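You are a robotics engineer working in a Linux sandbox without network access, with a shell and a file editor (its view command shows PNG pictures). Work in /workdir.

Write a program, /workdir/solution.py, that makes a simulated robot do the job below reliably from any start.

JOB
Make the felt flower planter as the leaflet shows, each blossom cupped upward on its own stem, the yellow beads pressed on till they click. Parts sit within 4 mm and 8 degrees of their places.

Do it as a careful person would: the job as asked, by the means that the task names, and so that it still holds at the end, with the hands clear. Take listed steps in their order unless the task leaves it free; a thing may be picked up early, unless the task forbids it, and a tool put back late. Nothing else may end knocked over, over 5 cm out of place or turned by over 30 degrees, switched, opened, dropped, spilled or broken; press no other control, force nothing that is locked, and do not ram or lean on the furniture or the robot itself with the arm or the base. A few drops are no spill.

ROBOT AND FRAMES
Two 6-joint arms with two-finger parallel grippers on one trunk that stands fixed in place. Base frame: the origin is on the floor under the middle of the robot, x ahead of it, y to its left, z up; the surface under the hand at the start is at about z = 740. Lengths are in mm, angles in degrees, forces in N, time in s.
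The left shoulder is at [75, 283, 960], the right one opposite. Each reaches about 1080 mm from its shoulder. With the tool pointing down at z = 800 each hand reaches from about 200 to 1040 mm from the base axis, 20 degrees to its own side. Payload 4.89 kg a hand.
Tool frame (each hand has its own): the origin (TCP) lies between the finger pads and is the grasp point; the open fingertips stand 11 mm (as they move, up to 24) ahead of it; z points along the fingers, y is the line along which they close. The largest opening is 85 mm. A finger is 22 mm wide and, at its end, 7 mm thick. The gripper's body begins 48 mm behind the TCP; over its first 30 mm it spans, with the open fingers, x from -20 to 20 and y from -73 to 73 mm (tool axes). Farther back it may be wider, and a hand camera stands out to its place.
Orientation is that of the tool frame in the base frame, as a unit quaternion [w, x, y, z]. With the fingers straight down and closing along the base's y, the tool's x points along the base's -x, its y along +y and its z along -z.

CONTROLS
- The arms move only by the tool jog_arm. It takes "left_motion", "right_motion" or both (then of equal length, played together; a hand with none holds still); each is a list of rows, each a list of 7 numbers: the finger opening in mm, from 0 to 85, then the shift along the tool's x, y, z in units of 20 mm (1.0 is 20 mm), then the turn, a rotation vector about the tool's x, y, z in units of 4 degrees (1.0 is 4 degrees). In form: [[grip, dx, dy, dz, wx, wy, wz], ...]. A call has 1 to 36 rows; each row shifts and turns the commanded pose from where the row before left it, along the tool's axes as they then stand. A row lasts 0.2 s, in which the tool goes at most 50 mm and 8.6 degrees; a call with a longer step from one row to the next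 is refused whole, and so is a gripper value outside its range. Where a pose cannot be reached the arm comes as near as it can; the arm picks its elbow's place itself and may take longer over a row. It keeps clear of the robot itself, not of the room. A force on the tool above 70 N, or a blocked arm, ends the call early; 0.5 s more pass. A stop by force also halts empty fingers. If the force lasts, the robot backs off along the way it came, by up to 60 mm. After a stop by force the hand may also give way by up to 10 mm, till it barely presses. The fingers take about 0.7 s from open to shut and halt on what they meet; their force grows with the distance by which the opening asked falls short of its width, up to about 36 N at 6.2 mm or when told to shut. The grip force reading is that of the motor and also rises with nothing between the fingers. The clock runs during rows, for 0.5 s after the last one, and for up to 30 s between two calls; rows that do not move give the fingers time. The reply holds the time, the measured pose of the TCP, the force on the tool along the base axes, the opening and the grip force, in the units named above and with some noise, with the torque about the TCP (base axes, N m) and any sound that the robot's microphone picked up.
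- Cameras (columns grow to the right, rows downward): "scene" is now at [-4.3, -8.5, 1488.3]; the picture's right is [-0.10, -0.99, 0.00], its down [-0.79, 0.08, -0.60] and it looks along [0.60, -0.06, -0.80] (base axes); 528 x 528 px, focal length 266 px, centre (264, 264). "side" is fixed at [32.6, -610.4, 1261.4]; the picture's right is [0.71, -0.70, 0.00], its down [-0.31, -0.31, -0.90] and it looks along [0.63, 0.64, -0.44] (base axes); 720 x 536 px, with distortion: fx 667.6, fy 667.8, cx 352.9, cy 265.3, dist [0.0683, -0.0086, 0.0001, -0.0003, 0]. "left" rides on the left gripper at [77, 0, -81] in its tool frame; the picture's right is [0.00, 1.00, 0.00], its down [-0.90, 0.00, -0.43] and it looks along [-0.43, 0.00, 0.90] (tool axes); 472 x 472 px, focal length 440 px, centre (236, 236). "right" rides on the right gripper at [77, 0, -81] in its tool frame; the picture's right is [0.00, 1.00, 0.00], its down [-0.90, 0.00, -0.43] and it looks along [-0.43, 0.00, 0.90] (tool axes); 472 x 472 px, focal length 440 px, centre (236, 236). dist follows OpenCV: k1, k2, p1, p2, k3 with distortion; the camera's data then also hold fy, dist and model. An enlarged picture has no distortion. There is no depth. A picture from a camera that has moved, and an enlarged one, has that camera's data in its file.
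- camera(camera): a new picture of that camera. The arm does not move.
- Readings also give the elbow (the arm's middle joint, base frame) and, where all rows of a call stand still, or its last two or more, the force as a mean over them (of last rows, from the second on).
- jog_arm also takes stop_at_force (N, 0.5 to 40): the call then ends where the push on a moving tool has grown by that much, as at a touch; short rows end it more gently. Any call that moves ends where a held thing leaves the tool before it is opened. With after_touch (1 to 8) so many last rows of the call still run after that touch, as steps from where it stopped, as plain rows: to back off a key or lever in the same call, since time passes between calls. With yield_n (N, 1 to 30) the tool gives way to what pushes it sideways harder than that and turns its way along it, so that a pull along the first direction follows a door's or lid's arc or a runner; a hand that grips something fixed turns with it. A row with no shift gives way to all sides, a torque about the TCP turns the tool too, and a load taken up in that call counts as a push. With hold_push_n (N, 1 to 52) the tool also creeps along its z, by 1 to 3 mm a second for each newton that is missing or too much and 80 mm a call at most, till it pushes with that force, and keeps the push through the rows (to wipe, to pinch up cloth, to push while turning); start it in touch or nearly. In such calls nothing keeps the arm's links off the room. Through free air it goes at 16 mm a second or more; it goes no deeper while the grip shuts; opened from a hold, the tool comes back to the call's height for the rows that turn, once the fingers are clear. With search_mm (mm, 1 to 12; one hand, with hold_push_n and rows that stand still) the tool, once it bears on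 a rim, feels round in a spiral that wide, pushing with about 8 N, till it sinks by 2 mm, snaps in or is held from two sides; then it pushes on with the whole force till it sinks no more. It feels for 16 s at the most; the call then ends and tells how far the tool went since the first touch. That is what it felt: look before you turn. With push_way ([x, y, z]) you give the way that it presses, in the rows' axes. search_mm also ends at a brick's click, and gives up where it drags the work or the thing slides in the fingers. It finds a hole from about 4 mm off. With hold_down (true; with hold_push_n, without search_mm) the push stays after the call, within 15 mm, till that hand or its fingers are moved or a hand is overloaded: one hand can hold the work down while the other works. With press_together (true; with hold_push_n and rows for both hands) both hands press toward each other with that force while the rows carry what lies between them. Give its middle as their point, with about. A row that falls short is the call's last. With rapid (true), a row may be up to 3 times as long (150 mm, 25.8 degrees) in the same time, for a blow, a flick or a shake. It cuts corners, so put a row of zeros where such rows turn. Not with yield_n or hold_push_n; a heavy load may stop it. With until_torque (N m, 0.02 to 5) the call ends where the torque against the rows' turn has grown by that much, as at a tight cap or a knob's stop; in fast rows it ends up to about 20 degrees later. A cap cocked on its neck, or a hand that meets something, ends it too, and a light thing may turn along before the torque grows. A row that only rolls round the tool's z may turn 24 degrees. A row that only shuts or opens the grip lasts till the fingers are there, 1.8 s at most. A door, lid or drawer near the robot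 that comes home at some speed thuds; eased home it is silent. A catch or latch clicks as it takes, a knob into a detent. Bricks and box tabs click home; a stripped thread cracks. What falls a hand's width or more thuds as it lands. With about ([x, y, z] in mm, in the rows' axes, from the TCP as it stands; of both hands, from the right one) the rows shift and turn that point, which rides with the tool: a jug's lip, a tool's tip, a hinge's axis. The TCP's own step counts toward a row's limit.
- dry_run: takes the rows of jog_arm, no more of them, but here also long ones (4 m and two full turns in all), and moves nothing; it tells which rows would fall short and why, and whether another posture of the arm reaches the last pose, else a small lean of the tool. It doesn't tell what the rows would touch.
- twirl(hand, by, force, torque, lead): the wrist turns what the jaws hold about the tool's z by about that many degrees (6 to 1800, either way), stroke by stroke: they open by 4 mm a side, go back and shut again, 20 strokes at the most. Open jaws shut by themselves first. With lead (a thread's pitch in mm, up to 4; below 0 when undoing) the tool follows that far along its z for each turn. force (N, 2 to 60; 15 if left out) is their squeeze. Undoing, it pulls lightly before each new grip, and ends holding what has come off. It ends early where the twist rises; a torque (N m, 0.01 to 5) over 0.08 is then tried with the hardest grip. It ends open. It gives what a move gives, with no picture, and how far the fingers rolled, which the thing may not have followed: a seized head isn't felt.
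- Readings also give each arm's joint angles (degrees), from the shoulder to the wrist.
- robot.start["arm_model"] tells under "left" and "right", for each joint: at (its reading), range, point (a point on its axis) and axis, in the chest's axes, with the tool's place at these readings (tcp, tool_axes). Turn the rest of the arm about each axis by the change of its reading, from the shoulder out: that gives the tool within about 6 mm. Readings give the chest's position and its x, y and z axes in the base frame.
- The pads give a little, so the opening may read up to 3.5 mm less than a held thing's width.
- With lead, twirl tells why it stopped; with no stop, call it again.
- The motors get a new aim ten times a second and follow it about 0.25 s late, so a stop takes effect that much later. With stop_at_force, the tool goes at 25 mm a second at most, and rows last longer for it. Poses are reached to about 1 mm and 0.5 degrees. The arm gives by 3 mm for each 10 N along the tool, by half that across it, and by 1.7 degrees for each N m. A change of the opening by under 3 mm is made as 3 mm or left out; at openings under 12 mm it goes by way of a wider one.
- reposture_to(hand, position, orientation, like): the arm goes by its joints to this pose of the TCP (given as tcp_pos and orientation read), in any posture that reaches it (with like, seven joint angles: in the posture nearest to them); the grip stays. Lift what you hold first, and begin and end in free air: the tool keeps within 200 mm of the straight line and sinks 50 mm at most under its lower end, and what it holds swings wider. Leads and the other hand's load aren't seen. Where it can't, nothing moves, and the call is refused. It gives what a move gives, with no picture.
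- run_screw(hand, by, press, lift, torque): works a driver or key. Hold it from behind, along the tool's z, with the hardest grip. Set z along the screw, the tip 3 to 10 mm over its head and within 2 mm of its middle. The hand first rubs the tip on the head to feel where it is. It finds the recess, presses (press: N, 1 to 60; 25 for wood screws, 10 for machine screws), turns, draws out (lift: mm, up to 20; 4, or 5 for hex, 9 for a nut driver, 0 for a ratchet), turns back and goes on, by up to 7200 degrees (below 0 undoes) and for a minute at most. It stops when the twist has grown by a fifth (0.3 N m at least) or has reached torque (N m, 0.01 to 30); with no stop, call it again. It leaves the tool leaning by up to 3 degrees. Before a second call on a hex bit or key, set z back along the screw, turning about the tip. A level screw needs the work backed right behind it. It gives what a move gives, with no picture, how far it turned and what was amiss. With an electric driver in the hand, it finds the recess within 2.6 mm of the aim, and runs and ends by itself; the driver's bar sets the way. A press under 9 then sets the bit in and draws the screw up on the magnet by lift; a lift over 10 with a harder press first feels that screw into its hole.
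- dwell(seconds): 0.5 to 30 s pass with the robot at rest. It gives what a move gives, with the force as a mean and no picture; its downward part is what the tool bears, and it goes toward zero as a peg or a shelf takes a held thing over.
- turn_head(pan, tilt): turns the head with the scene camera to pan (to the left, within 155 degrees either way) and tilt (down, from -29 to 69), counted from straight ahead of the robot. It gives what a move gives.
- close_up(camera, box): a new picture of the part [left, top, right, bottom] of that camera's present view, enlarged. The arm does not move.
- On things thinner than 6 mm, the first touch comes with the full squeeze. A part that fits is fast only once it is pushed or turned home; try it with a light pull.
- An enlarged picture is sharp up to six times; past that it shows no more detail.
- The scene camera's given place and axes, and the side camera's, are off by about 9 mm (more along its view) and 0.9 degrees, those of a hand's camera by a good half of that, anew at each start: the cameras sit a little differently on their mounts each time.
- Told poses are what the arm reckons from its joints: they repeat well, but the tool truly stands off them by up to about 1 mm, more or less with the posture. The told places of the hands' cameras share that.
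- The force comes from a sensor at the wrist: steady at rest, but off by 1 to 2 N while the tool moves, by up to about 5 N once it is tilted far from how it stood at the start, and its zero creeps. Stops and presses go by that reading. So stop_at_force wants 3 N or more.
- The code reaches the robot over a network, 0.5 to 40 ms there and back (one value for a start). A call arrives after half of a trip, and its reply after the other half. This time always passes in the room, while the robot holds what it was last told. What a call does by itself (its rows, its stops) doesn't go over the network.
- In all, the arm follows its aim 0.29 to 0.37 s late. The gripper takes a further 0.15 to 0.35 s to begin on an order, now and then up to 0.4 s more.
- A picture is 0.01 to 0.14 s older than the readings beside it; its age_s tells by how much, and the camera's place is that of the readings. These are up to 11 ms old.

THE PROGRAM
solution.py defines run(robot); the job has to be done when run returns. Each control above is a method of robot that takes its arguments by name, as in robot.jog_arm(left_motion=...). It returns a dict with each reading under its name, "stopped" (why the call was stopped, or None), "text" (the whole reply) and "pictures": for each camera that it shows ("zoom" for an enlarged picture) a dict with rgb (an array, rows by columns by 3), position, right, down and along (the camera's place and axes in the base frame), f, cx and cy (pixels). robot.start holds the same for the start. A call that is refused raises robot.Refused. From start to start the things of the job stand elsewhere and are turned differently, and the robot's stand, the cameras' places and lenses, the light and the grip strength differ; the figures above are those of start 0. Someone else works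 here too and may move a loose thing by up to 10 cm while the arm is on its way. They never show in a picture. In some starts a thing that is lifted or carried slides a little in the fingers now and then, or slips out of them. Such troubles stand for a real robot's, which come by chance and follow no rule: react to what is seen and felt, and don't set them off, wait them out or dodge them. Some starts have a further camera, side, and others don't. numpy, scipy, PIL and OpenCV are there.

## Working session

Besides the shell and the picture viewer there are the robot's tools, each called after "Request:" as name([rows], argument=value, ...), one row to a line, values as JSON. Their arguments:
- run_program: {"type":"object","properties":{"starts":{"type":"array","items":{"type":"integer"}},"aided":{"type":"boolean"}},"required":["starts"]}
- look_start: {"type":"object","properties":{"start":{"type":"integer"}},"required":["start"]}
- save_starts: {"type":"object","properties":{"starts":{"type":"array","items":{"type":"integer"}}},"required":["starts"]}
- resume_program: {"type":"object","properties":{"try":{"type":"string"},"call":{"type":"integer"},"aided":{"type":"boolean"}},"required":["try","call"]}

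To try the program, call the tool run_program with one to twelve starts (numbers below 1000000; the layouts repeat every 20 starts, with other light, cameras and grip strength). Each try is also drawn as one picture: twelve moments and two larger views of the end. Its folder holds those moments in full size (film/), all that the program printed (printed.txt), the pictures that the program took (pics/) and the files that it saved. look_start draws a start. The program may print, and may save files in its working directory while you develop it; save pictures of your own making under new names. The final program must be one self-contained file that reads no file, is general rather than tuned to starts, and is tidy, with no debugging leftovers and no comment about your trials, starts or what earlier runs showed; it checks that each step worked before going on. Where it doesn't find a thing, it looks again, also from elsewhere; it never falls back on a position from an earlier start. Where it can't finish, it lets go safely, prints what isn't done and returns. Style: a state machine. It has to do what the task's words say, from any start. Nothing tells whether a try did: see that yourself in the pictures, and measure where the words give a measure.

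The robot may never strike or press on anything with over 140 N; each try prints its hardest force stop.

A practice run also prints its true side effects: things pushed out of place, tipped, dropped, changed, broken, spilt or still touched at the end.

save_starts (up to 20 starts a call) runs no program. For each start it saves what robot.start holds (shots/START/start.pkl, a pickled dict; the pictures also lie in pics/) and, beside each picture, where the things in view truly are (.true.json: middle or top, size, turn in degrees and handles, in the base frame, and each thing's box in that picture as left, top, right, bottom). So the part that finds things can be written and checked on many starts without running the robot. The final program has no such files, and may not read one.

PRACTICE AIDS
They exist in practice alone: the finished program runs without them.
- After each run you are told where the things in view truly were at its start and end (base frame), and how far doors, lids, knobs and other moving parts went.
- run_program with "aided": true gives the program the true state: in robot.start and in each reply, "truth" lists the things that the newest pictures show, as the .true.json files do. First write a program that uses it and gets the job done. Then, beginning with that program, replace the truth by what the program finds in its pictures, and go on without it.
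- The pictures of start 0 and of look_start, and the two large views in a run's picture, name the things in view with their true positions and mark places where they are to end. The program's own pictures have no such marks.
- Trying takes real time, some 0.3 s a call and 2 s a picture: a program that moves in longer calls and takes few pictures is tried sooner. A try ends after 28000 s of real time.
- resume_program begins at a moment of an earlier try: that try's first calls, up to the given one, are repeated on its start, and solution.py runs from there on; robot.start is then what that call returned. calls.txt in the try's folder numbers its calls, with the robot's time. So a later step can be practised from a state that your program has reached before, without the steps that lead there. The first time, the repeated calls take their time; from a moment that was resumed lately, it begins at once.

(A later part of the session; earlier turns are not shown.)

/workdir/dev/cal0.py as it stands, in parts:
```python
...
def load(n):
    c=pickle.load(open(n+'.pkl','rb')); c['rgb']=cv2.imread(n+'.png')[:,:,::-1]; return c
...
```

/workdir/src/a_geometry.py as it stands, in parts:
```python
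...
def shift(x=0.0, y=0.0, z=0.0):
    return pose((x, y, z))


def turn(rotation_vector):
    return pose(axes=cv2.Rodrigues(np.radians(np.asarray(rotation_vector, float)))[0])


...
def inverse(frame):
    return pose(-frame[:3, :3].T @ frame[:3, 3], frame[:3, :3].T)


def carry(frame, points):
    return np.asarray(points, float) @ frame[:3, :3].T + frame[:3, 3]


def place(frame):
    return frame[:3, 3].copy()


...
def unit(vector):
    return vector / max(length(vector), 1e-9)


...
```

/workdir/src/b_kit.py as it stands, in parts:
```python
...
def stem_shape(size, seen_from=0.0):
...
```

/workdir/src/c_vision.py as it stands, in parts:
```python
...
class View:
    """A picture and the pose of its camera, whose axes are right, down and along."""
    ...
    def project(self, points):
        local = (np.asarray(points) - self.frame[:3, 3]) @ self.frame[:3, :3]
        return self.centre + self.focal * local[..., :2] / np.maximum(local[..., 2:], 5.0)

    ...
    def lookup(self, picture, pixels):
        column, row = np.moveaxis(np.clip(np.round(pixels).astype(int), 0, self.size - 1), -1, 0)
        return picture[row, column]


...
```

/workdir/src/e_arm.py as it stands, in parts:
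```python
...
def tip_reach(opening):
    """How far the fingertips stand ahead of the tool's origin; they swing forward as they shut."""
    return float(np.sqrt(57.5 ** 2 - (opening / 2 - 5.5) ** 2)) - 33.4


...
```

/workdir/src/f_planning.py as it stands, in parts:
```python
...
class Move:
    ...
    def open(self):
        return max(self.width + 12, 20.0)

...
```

Request:
run_program(starts=[24,38,36,37,21,14,16,17])

```text
start 24: the program ran to its end; ended at 1020 s after 615 calls; force stops 0; side effects: none; picture: runs/021_start24/film.png
truly, at the start (base frame, mm): short stem middle [740.0, 260.0, 802.0], turned -90.0 degrees; felt leaf middle [740.0, 40.0, 786.0], turned -90.0 degrees; large purple blossom middle [570.0, 241.0, 764.0], turned -90.0 degrees; small white blossom middle [640.0, -329.0, 764.0], turned -90.0 degrees; long stem middle [740.0, 212.0, 819.0], turned -90.0 degrees; felt leaf middle [740.0, -20.0, 786.0], turned -90.0 degrees; large pink blossom middle [658.0, 241.0, 764.0], turned -90.0 degrees; small purple blossom middle [565.0, -251.0, 764.0], turned -90.0 degrees; short stem middle [740.0, 116.0, 802.0], turned -90.0 degrees; felt leaf middle [740.0, -80.0, 786.0], turned -90.0 degrees; large blue blossom middle [570.0, 153.0, 764.0], turned -90.0 degrees; small pink blossom middle [640.0, -251.0, 764.0], turned -90.0 degrees; long stem middle [740.0, 164.0, 819.0], turned -90.0 degrees; felt leaf middle [740.0, -140.0, 786.0], turned -90.0 degrees; large white blossom middle [658.0, 153.0, 764.0], turned -90.0 degrees; small blue blossom middle [565.0, -329.0, 764.0], turned -90.0 degrees
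truly, at the end (base frame, mm): short stem middle [623.0, 55.0, 816.0], turned 106.0 degrees; felt leaf middle [583.0, 55.0, 804.0], turned -90.0 degrees; large purple blossom middle [623.0, 53.0, 858.0], turned -90.0 degrees; small white blossom middle [623.0, 53.0, 861.0], turned -89.0 degrees; long stem middle [623.0, -15.0, 833.0], turned -90.0 degrees; felt leaf middle [583.0, -15.0, 804.0], turned -90.0 degrees; large pink blossom middle [623.0, -17.0, 893.0], turned -90.0 degrees; small purple blossom middle [623.0, -16.0, 896.0], turned -93.0 degrees; short stem middle [424.0, 68.0, 747.0], turned 176.0 degrees; felt leaf middle [583.0, -85.0, 804.0], turned -90.0 degrees; large blue blossom middle [570.0, 153.0, 764.0], turned -90.0 degrees; small pink blossom middle [640.0, -251.0, 764.0], turned -90.0 degrees; long stem middle [623.0, -155.0, 833.0], turned -90.0 degrees; felt leaf middle [583.0, -155.0, 804.0], turned -90.0 degrees; large white blossom middle [623.0, -156.0, 893.0], turned -90.0 degrees; small blue blossom middle [622.0, -156.0, 896.0], turned -90.0 degrees
bead of flower 2: neither hand can get at it
bead of flower 2: neither hand can get at it
bead of flower 2: neither hand can get at it
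bead of flower 2: neither hand can get at it
bead of flower 2: neither hand can get at it
bead of flower 2: neither hand can get at it
bead of flower 2: neither hand can get at it
bead of flower 2: neither hand can get at it
bead of flower 2: neither hand can get at it
bead of flower 2: neither hand can get at it
bead of flower 2: neither hand can get at it
bead of flower 2: neither hand can get at it
bead of flower 2: neither hand can get at it
bead of flower 2: neither hand can get at it
bead of flower 2: neither hand can get at it
short stem of flower 1: it stopped 21 mm short
short stem of flower 1: it stopped 21 mm short
short stem of flower 1: it stopped 21 mm short
short stem of flower 1: it stopped 21 mm short
short stem of flower 1: it stopped 21 mm short
short stem of flower 1: it stopped 20 mm short
short stem of flower 1: it stopped 21 mm short
short stem of flower 1: it stopped 21 mm short
short stem of flower 1: it stopped 21 mm short
short stem of flower 1: it stopped 21 mm short
short stem of flower 1: it stopped 21 mm short
short stem of flower 1: it stopped 21 mm short
short stem of flower 3: it stopped 21 mm short
short stem of flower 3: it stopped 21 mm short
short stem of flower 3: it stopped 21 mm short
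short stem of flower 3: it stopped 20 mm short
short stem of flower 3: it stopped 21 mm short
short stem of flower 3: it stopped 20 mm short
short stem of flower 3: it stopped 21 mm short
short stem of flower 3: it stopped 21 mm short
short stem of flower 3: it stopped 21 mm short
short stem of flower 3: it stopped 21 mm short
short stem of flower 3: it stopped 21 mm short
short stem of flower 3: it stopped 21 mm short
short stem of flower 3: it stopped 22 mm short
Not done: short stem of flower 3, large blue blossom of flower 3, small pink blossom of flower 3, bead of flower 3, bead of flower 2

start 38: the program ran to its end; ended at 783 s after 450 calls; force stops 0; side effects: none; picture: runs/021_start38/film.png
truly, at the start (base frame, mm): short stem middle [740.0, 160.0, 802.0], turned -90.0 degrees; felt leaf middle [740.0, -60.0, 786.0], turned -90.0 degrees; large purple blossom middle [570.0, 141.0, 764.0], turned -90.0 degrees; small white blossom middle [640.0, -429.0, 764.0], turned -90.0 degrees; long stem middle [740.0, 112.0, 819.0], turned -90.0 degrees; felt leaf middle [740.0, -120.0, 786.0], turned -90.0 degrees; large pink blossom middle [658.0, 141.0, 764.0], turned -90.0 degrees; small purple blossom middle [565.0, -351.0, 764.0], turned -90.0 degrees; short stem middle [740.0, 16.0, 802.0], turned -90.0 degrees; felt leaf middle [740.0, -180.0, 786.0], turned -90.0 degrees; large blue blossom middle [570.0, 53.0, 764.0], turned -90.0 degrees; small pink blossom middle [640.0, -351.0, 764.0], turned -90.0 degrees; long stem middle [740.0, 64.0, 819.0], turned -90.0 degrees; felt leaf middle [740.0, -240.0, 786.0], turned -90.0 degrees; large white blossom middle [658.0, 53.0, 764.0], turned -90.0 degrees; small blue blossom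 middle [565.0, -429.0, 764.0], turned -90.0 degrees
truly, at the end (base frame, mm): short stem middle [623.0, -45.0, 816.0], turned -90.0 degrees; felt leaf middle [583.0, -45.0, 804.0], turned -90.0 degrees; large purple blossom middle [623.0, -47.0, 858.0], turned -90.0 degrees; small white blossom middle [623.0, -46.0, 861.0], turned -90.0 degrees; long stem middle [623.0, -115.0, 833.0], turned -90.0 degrees; felt leaf middle [583.0, -115.0, 804.0], turned -89.0 degrees; large pink blossom middle [623.0, -117.0, 893.0], turned -90.0 degrees; small purple blossom middle [623.0, -116.0, 896.0], turned -90.0 degrees; short stem middle [714.0, -150.0, 756.0], turned -175.0 degrees; felt leaf middle [583.0, -185.0, 804.0], turned -90.0 degrees; large blue blossom middle [570.0, 53.0, 764.0], turned -90.0 degrees; small pink blossom middle [640.0, -351.0, 764.0], turned -90.0 degrees; long stem middle [623.0, -255.0, 833.0], turned -90.0 degrees; felt leaf middle [583.0, -255.0, 804.0], turned -90.0 degrees; large white blossom middle [624.0, -257.0, 893.0], turned -90.0 degrees; small blue blossom middle [624.0, -256.0, 896.0], turned -90.0 degrees
short stem of flower 3: the left arm was stopped: stopped in row 12 (left hand): the held thing left the tool; the commanded pose is now the measured one
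short stem of flower 3: neither hand can get at it
short stem of flower 3: neither hand can get at it
short stem of flower 3: neither hand can get at it
short stem of flower 3: neither hand can get at it
short stem of flower 3: neither hand can get at it
short stem of flower 3: neither hand can get at it
short stem of flower 3: neither hand can get at it
short stem of flower 3: neither hand can get at it
short stem of flower 3: neither hand can get at it
short stem of flower 3: neither hand can get at it
short stem of flower 3: neither hand can get at it
short stem of flower 3: neither hand can get at it
short stem of flower 3: neither hand can get at it
short stem of flower 3: neither hand can get at it
bead of flower 2: the right arm was stopped: stopped in row 12 (right hand): the held thing left the tool; the commanded pose is now the measured one
bead of flower 4: it is not where it was
Not done: short stem of flower 3, large blue blossom of flower 3, small pink blossom of flower 3, bead of flower 3

start 36: the program ran to its end; ended at 365 s after 247 calls; force stops 0; side effects: none; picture: runs/021_start36/film.png
truly, at the start (base frame, mm): short stem middle [690.0, 160.0, 802.0], turned -90.0 degrees; felt leaf middle [690.0, -60.0, 786.0], turned -90.0 degrees; large purple blossom middle [520.0, 141.0, 764.0], turned -90.0 degrees; small white blossom middle [590.0, -429.0, 764.0], turned -90.0 degrees; long stem middle [690.0, 112.0, 819.0], turned -90.0 degrees; felt leaf middle [690.0, -120.0, 786.0], turned -90.0 degrees; large pink blossom middle [608.0, 141.0, 764.0], turned -90.0 degrees; small purple blossom middle [515.0, -351.0, 764.0], turned -90.0 degrees; short stem middle [690.0, 16.0, 802.0], turned -90.0 degrees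; felt leaf middle [690.0, -180.0, 786.0], turned -90.0 degrees; large blue blossom middle [520.0, 53.0, 764.0], turned -90.0 degrees; small pink blossom middle [590.0, -351.0, 764.0], turned -90.0 degrees; long stem middle [690.0, 64.0, 819.0], turned -90.0 degrees; felt leaf middle [690.0, -240.0, 786.0], turned -90.0 degrees; large white blossom middle [608.0, 53.0, 764.0], turned -90.0 degrees; small blue blossom middle [515.0, -429.0, 764.0], turned -90.0 degrees
truly, at the end (base frame, mm): short stem middle [573.0, -45.0, 816.0], turned -89.0 degrees; felt leaf middle [533.0, -45.0, 804.0], turned -91.0 degrees; large purple blossom middle [520.0, 141.0, 764.0], turned -90.0 degrees; small white blossom middle [590.0, -429.0, 764.0], turned -90.0 degrees; long stem middle [573.0, -115.0, 833.0], turned -90.0 degrees; felt leaf middle [533.0, -115.0, 804.0], turned -90.0 degrees; large pink blossom middle [608.0, 141.0, 764.0], turned -90.0 degrees; small purple blossom middle [515.0, -351.0, 764.0], turned -90.0 degrees; short stem middle [573.0, -185.0, 816.0], turned -90.0 degrees; felt leaf middle [533.0, -185.0, 804.0], turned -89.0 degrees; large blue blossom middle [520.0, 53.0, 764.0], turned -90.0 degrees; small pink blossom middle [590.0, -351.0, 764.0], turned -90.0 degrees; long stem middle [573.0, -255.0, 833.0], turned -90.0 degrees; felt leaf middle [533.0, -255.0, 804.0], turned -90.0 degrees; large white blossom middle [608.0, 53.0, 764.0], turned -90.0 degrees; small blue blossom middle [515.0, -429.0, 764.0], turned -90.0 degrees
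long stem of flower 4: it is not where it was in the fingers
Not done: large purple blossom of flower 1, large blue blossom of flower 3, large pink blossom of flower 2, large white blossom of flower 4, small white blossom of flower 1, small pink blossom of flower 3, small purple blossom of flower 2, small blue blossom of flower 4, bead of flower 1, bead of flower 3, bead of flower 2, bead of flower 4

start 37: the program ran to its end; ended at 331 s after 236 calls; force stops 0; side effects: none; picture: runs/021_start37/film.png
truly, at the start (base frame, mm): short stem middle [690.0, 260.0, 802.0], turned -90.0 degrees; felt leaf middle [690.0, 40.0, 786.0], turned -90.0 degrees; large purple blossom middle [520.0, 241.0, 764.0], turned -90.0 degrees; small white blossom middle [590.0, -329.0, 764.0], turned -90.0 degrees; long stem middle [690.0, 212.0, 819.0], turned -90.0 degrees; felt leaf middle [690.0, -20.0, 786.0], turned -90.0 degrees; large pink blossom middle [608.0, 241.0, 764.0], turned -90.0 degrees; small purple blossom middle [515.0, -251.0, 764.0], turned -90.0 degrees; short stem middle [690.0, 116.0, 802.0], turned -90.0 degrees; felt leaf middle [690.0, -80.0, 786.0], turned -90.0 degrees; large blue blossom middle [520.0, 153.0, 764.0], turned -90.0 degrees; small pink blossom middle [590.0, -251.0, 764.0], turned -90.0 degrees; long stem middle [690.0, 164.0, 819.0], turned -90.0 degrees; felt leaf middle [690.0, -140.0, 786.0], turned -90.0 degrees; large white blossom middle [608.0, 153.0, 764.0], turned -90.0 degrees; small blue blossom middle [515.0, -329.0, 764.0], turned -90.0 degrees
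truly, at the end (base frame, mm): short stem middle [573.0, 55.0, 816.0], turned -90.0 degrees; felt leaf middle [533.0, 55.0, 804.0], turned -90.0 degrees; large purple blossom middle [520.0, 241.0, 764.0], turned -90.0 degrees; small white blossom middle [590.0, -329.0, 764.0], turned -90.0 degrees; long stem middle [573.0, -15.0, 833.0], turned -90.0 degrees; felt leaf middle [533.0, -15.0, 804.0], turned -90.0 degrees; large pink blossom middle [608.0, 241.0, 764.0], turned -90.0 degrees; small purple blossom middle [515.0, -251.0, 764.0], turned -90.0 degrees; short stem middle [573.0, -85.0, 816.0], turned -90.0 degrees; felt leaf middle [533.0, -85.0, 804.0], turned -90.0 degrees; large blue blossom middle [520.0, 153.0, 764.0], turned -90.0 degrees; small pink blossom middle [590.0, -251.0, 764.0], turned -90.0 degrees; long stem middle [573.0, -155.0, 833.0], turned -90.0 degrees; felt leaf middle [533.0, -155.0, 804.0], turned -89.0 degrees; large white blossom middle [608.0, 153.0, 764.0], turned -90.0 degrees; small blue blossom middle [515.0, -329.0, 764.0], turned -90.0 degrees
Not done: large purple blossom of flower 1, large blue blossom of flower 3, large pink blossom of flower 2, large white blossom of flower 4, small white blossom of flower 1, small pink blossom of flower 3, small purple blossom of flower 2, small blue blossom of flower 4, bead of flower 1, bead of flower 3, bead of flower 2, bead of flower 4

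start 21: the program ran to its end; ended at 403 s after 258 calls; force stops 0; side effects: none; picture: runs/021_start21/film.png
truly, at the start (base frame, mm): short stem middle [740.0, 210.0, 802.0], turned -90.0 degrees; felt leaf middle [740.0, -10.0, 786.0], turned -90.0 degrees; large purple blossom middle [570.0, 191.0, 764.0], turned -90.0 degrees; small white blossom middle [640.0, -379.0, 764.0], turned -90.0 degrees; long stem middle [740.0, 162.0, 819.0], turned -90.0 degrees; felt leaf middle [740.0, -70.0, 786.0], turned -90.0 degrees; large pink blossom middle [658.0, 191.0, 764.0], turned -90.0 degrees; small purple blossom middle [565.0, -301.0, 764.0], turned -90.0 degrees; short stem middle [740.0, 66.0, 802.0], turned -90.0 degrees; felt leaf middle [740.0, -130.0, 786.0], turned -90.0 degrees; large blue blossom middle [570.0, 103.0, 764.0], turned -90.0 degrees; small pink blossom middle [640.0, -301.0, 764.0], turned -90.0 degrees; long stem middle [740.0, 114.0, 819.0], turned -90.0 degrees; felt leaf middle [740.0, -190.0, 786.0], turned -90.0 degrees; large white blossom middle [658.0, 103.0, 764.0], turned -90.0 degrees; small blue blossom middle [565.0, -379.0, 764.0], turned -90.0 degrees
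truly, at the end (base frame, mm): short stem middle [623.0, 5.0, 816.0], turned -82.0 degrees; felt leaf middle [583.0, 5.0, 804.0], turned -89.0 degrees; large purple blossom middle [570.0, 191.0, 764.0], turned -90.0 degrees; small white blossom middle [640.0, -379.0, 764.0], turned -90.0 degrees; long stem middle [623.0, -65.0, 833.0], turned -90.0 degrees; felt leaf middle [583.0, -65.0, 804.0], turned -90.0 degrees; large pink blossom middle [658.0, 191.0, 764.0], turned -90.0 degrees; small purple blossom middle [565.0, -301.0, 764.0], turned -90.0 degrees; short stem middle [623.0, -135.0, 816.0], turned -90.0 degrees; felt leaf middle [583.0, -135.0, 804.0], turned -90.0 degrees; large blue blossom middle [570.0, 103.0, 764.0], turned -90.0 degrees; small pink blossom middle [640.0, -301.0, 764.0], turned -90.0 degrees; long stem middle [623.0, -205.0, 833.0], turned -90.0 degrees; felt leaf middle [583.0, -205.0, 804.0], turned -90.0 degrees; large white blossom middle [658.0, 103.0, 764.0], turned -90.0 degrees; small blue blossom middle [565.0, -379.0, 764.0], turned -90.0 degrees
short stem of flower 1: it is not where it was
Not done: large purple blossom of flower 1, large blue blossom of flower 3, large pink blossom of flower 2, large white blossom of flower 4, small white blossom of flower 1, small pink blossom of flower 3, small purple blossom of flower 2, small blue blossom of flower 4, bead of flower 1, bead of flower 3, bead of flower 2, bead of flower 4

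start 14: the program ran to its end; ended at 347 s after 227 calls; force stops 0; side effects: none; picture: runs/021_start14/film.png
truly, at the start (base frame, mm): short stem middle [790.0, 360.0, 802.0], turned -90.0 degrees; felt leaf middle [790.0, 140.0, 786.0], turned -90.0 degrees; large purple blossom middle [620.0, 341.0, 764.0], turned -90.0 degrees; small white blossom middle [690.0, -229.0, 764.0], turned -90.0 degrees; long stem middle [790.0, 312.0, 819.0], turned -90.0 degrees; felt leaf middle [790.0, 80.0, 786.0], turned -90.0 degrees; large pink blossom middle [708.0, 341.0, 764.0], turned -90.0 degrees; small purple blossom middle [615.0, -151.0, 764.0], turned -90.0 degrees; short stem middle [790.0, 216.0, 802.0], turned -90.0 degrees; felt leaf middle [790.0, 20.0, 786.0], turned -90.0 degrees; large blue blossom middle [620.0, 253.0, 764.0], turned -90.0 degrees; small pink blossom middle [690.0, -151.0, 764.0], turned -90.0 degrees; long stem middle [790.0, 264.0, 819.0], turned -90.0 degrees; felt leaf middle [790.0, -40.0, 786.0], turned -90.0 degrees; large white blossom middle [708.0, 253.0, 764.0], turned -90.0 degrees; small blue blossom middle [615.0, -229.0, 764.0], turned -90.0 degrees
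truly, at the end (base frame, mm): short stem middle [673.0, 155.0, 816.0], turned -90.0 degrees; felt leaf middle [633.0, 155.0, 804.0], turned -90.0 degrees; large purple blossom middle [620.0, 341.0, 764.0], turned -90.0 degrees; small white blossom middle [690.0, -229.0, 764.0], turned -90.0 degrees; long stem middle [673.0, 85.0, 833.0], turned -90.0 degrees; felt leaf middle [633.0, 85.0, 804.0], turned -89.0 degrees; large pink blossom middle [708.0, 341.0, 764.0], turned -90.0 degrees; small purple blossom middle [615.0, -151.0, 764.0], turned -90.0 degrees; short stem middle [673.0, 15.0, 816.0], turned -100.0 degrees; felt leaf middle [633.0, 15.0, 804.0], turned -90.0 degrees; large blue blossom middle [620.0, 253.0, 764.0], turned -90.0 degrees; small pink blossom middle [690.0, -151.0, 764.0], turned -90.0 degrees; long stem middle [673.0, -55.0, 833.0], turned -84.0 degrees; felt leaf middle [633.0, -55.0, 804.0], turned -90.0 degrees; large white blossom middle [708.0, 253.0, 764.0], turned -90.0 degrees; small blue blossom middle [615.0, -229.0, 764.0], turned -90.0 degrees
leaf of flower 2: it is not where it was in the fingers
Not done: large purple blossom of flower 1, large blue blossom of flower 3, large pink blossom of flower 2, large white blossom of flower 4, small white blossom of flower 1, small pink blossom of flower 3, small purple blossom of flower 2, small blue blossom of flower 4, bead of flower 1, bead of flower 3, bead of flower 2, bead of flower 4

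start 16: the program ran to its end; ended at 393 s after 256 calls; force stops 0; side effects: none; picture: runs/021_start16/film.png
truly, at the start (base frame, mm): short stem middle [690.0, 160.0, 802.0], turned -90.0 degrees; felt leaf middle [690.0, -60.0, 786.0], turned -90.0 degrees; large purple blossom middle [520.0, 141.0, 764.0], turned -90.0 degrees; small white blossom middle [590.0, -429.0, 764.0], turned -90.0 degrees; long stem middle [690.0, 112.0, 819.0], turned -90.0 degrees; felt leaf middle [690.0, -120.0, 786.0], turned -90.0 degrees; large pink blossom middle [608.0, 141.0, 764.0], turned -90.0 degrees; small purple blossom middle [515.0, -351.0, 764.0], turned -90.0 degrees; short stem middle [690.0, 16.0, 802.0], turned -90.0 degrees; felt leaf middle [690.0, -180.0, 786.0], turned -90.0 degrees; large blue blossom middle [520.0, 53.0, 764.0], turned -90.0 degrees; small pink blossom middle [590.0, -351.0, 764.0], turned -90.0 degrees; long stem middle [690.0, 64.0, 819.0], turned -90.0 degrees; felt leaf middle [690.0, -240.0, 786.0], turned -90.0 degrees; large white blossom middle [608.0, 53.0, 764.0], turned -90.0 degrees; small blue blossom middle [515.0, -429.0, 764.0], turned -90.0 degrees
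truly, at the end (base frame, mm): short stem middle [573.0, -45.0, 816.0], turned -90.0 degrees; felt leaf middle [533.0, -45.0, 804.0], turned -90.0 degrees; large purple blossom middle [520.0, 141.0, 764.0], turned -90.0 degrees; small white blossom middle [590.0, -429.0, 764.0], turned -90.0 degrees; long stem middle [573.0, -115.0, 833.0], turned -84.0 degrees; felt leaf middle [533.0, -115.0, 804.0], turned -90.0 degrees; large pink blossom middle [608.0, 141.0, 764.0], turned -90.0 degrees; small purple blossom middle [515.0, -351.0, 764.0], turned -90.0 degrees; short stem middle [573.0, -185.0, 816.0], turned -90.0 degrees; felt leaf middle [533.0, -185.0, 804.0], turned -91.0 degrees; large blue blossom middle [520.0, 53.0, 764.0], turned -90.0 degrees; small pink blossom middle [590.0, -351.0, 764.0], turned -90.0 degrees; long stem middle [573.0, -255.0, 833.0], turned -90.0 degrees; felt leaf middle [533.0, -255.0, 804.0], turned -91.0 degrees; large white blossom middle [608.0, 53.0, 764.0], turned -90.0 degrees; small blue blossom middle [515.0, -429.0, 764.0], turned -90.0 degrees
long stem of flower 2: it is 4 mm and 2 degrees off
Not done: large purple blossom of flower 1, large blue blossom of flower 3, large pink blossom of flower 2, large white blossom of flower 4, small white blossom of flower 1, small pink blossom of flower 3, small purple blossom of flower 2, small blue blossom of flower 4, bead of flower 1, bead of flower 3, bead of flower 2, bead of flower 4

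start 17: the program ran to its end; ended at 345 s after 235 calls; force stops 0; side effects: none; picture: runs/021_start17/film.png
truly, at the start (base frame, mm): short stem middle [690.0, 260.0, 802.0], turned -90.0 degrees; felt leaf middle [690.0, 40.0, 786.0], turned -90.0 degrees; large purple blossom middle [520.0, 241.0, 764.0], turned -90.0 degrees; small white blossom middle [590.0, -329.0, 764.0], turned -90.0 degrees; long stem middle [690.0, 212.0, 819.0], turned -90.0 degrees; felt leaf middle [690.0, -20.0, 786.0], turned -90.0 degrees; large pink blossom middle [608.0, 241.0, 764.0], turned -90.0 degrees; small purple blossom middle [515.0, -251.0, 764.0], turned -90.0 degrees; short stem middle [690.0, 116.0, 802.0], turned -90.0 degrees; felt leaf middle [690.0, -80.0, 786.0], turned -90.0 degrees; large blue blossom middle [520.0, 153.0, 764.0], turned -90.0 degrees; small pink blossom middle [590.0, -251.0, 764.0], turned -90.0 degrees; long stem middle [690.0, 164.0, 819.0], turned -90.0 degrees; felt leaf middle [690.0, -140.0, 786.0], turned -90.0 degrees; large white blossom middle [608.0, 153.0, 764.0], turned -90.0 degrees; small blue blossom middle [515.0, -329.0, 764.0], turned -90.0 degrees
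truly, at the end (base frame, mm): short stem middle [573.0, 55.0, 816.0], turned -90.0 degrees; felt leaf middle [533.0, 55.0, 804.0], turned -91.0 degrees; large purple blossom middle [520.0, 241.0, 764.0], turned -90.0 degrees; small white blossom middle [590.0, -329.0, 764.0], turned -90.0 degrees; long stem middle [573.0, -15.0, 833.0], turned -105.0 degrees; felt leaf middle [533.0, -15.0, 804.0], turned -91.0 degrees; large pink blossom middle [608.0, 241.0, 764.0], turned -90.0 degrees; small purple blossom middle [515.0, -251.0, 764.0], turned -90.0 degrees; short stem middle [573.0, -85.0, 816.0], turned -90.0 degrees; felt leaf middle [533.0, -85.0, 804.0], turned -90.0 degrees; large blue blossom middle [520.0, 153.0, 764.0], turned -90.0 degrees; small pink blossom middle [590.0, -251.0, 764.0], turned -90.0 degrees; long stem middle [573.0, -155.0, 833.0], turned -76.0 degrees; felt leaf middle [533.0, -155.0, 804.0], turned -90.0 degrees; large white blossom middle [608.0, 153.0, 764.0], turned -90.0 degrees; small blue blossom middle [515.0, -329.0, 764.0], turned -90.0 degrees
Not done: large purple blossom of flower 1, large blue blossom of flower 3, large pink blossom of flower 2, large white blossom of flower 4, small white blossom of flower 1, small pink blossom of flower 3, small purple blossom of flower 2, small blue blossom of flower 4, bead of flower 1, bead of flower 3, bead of flower 2, bead of flower 4
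```

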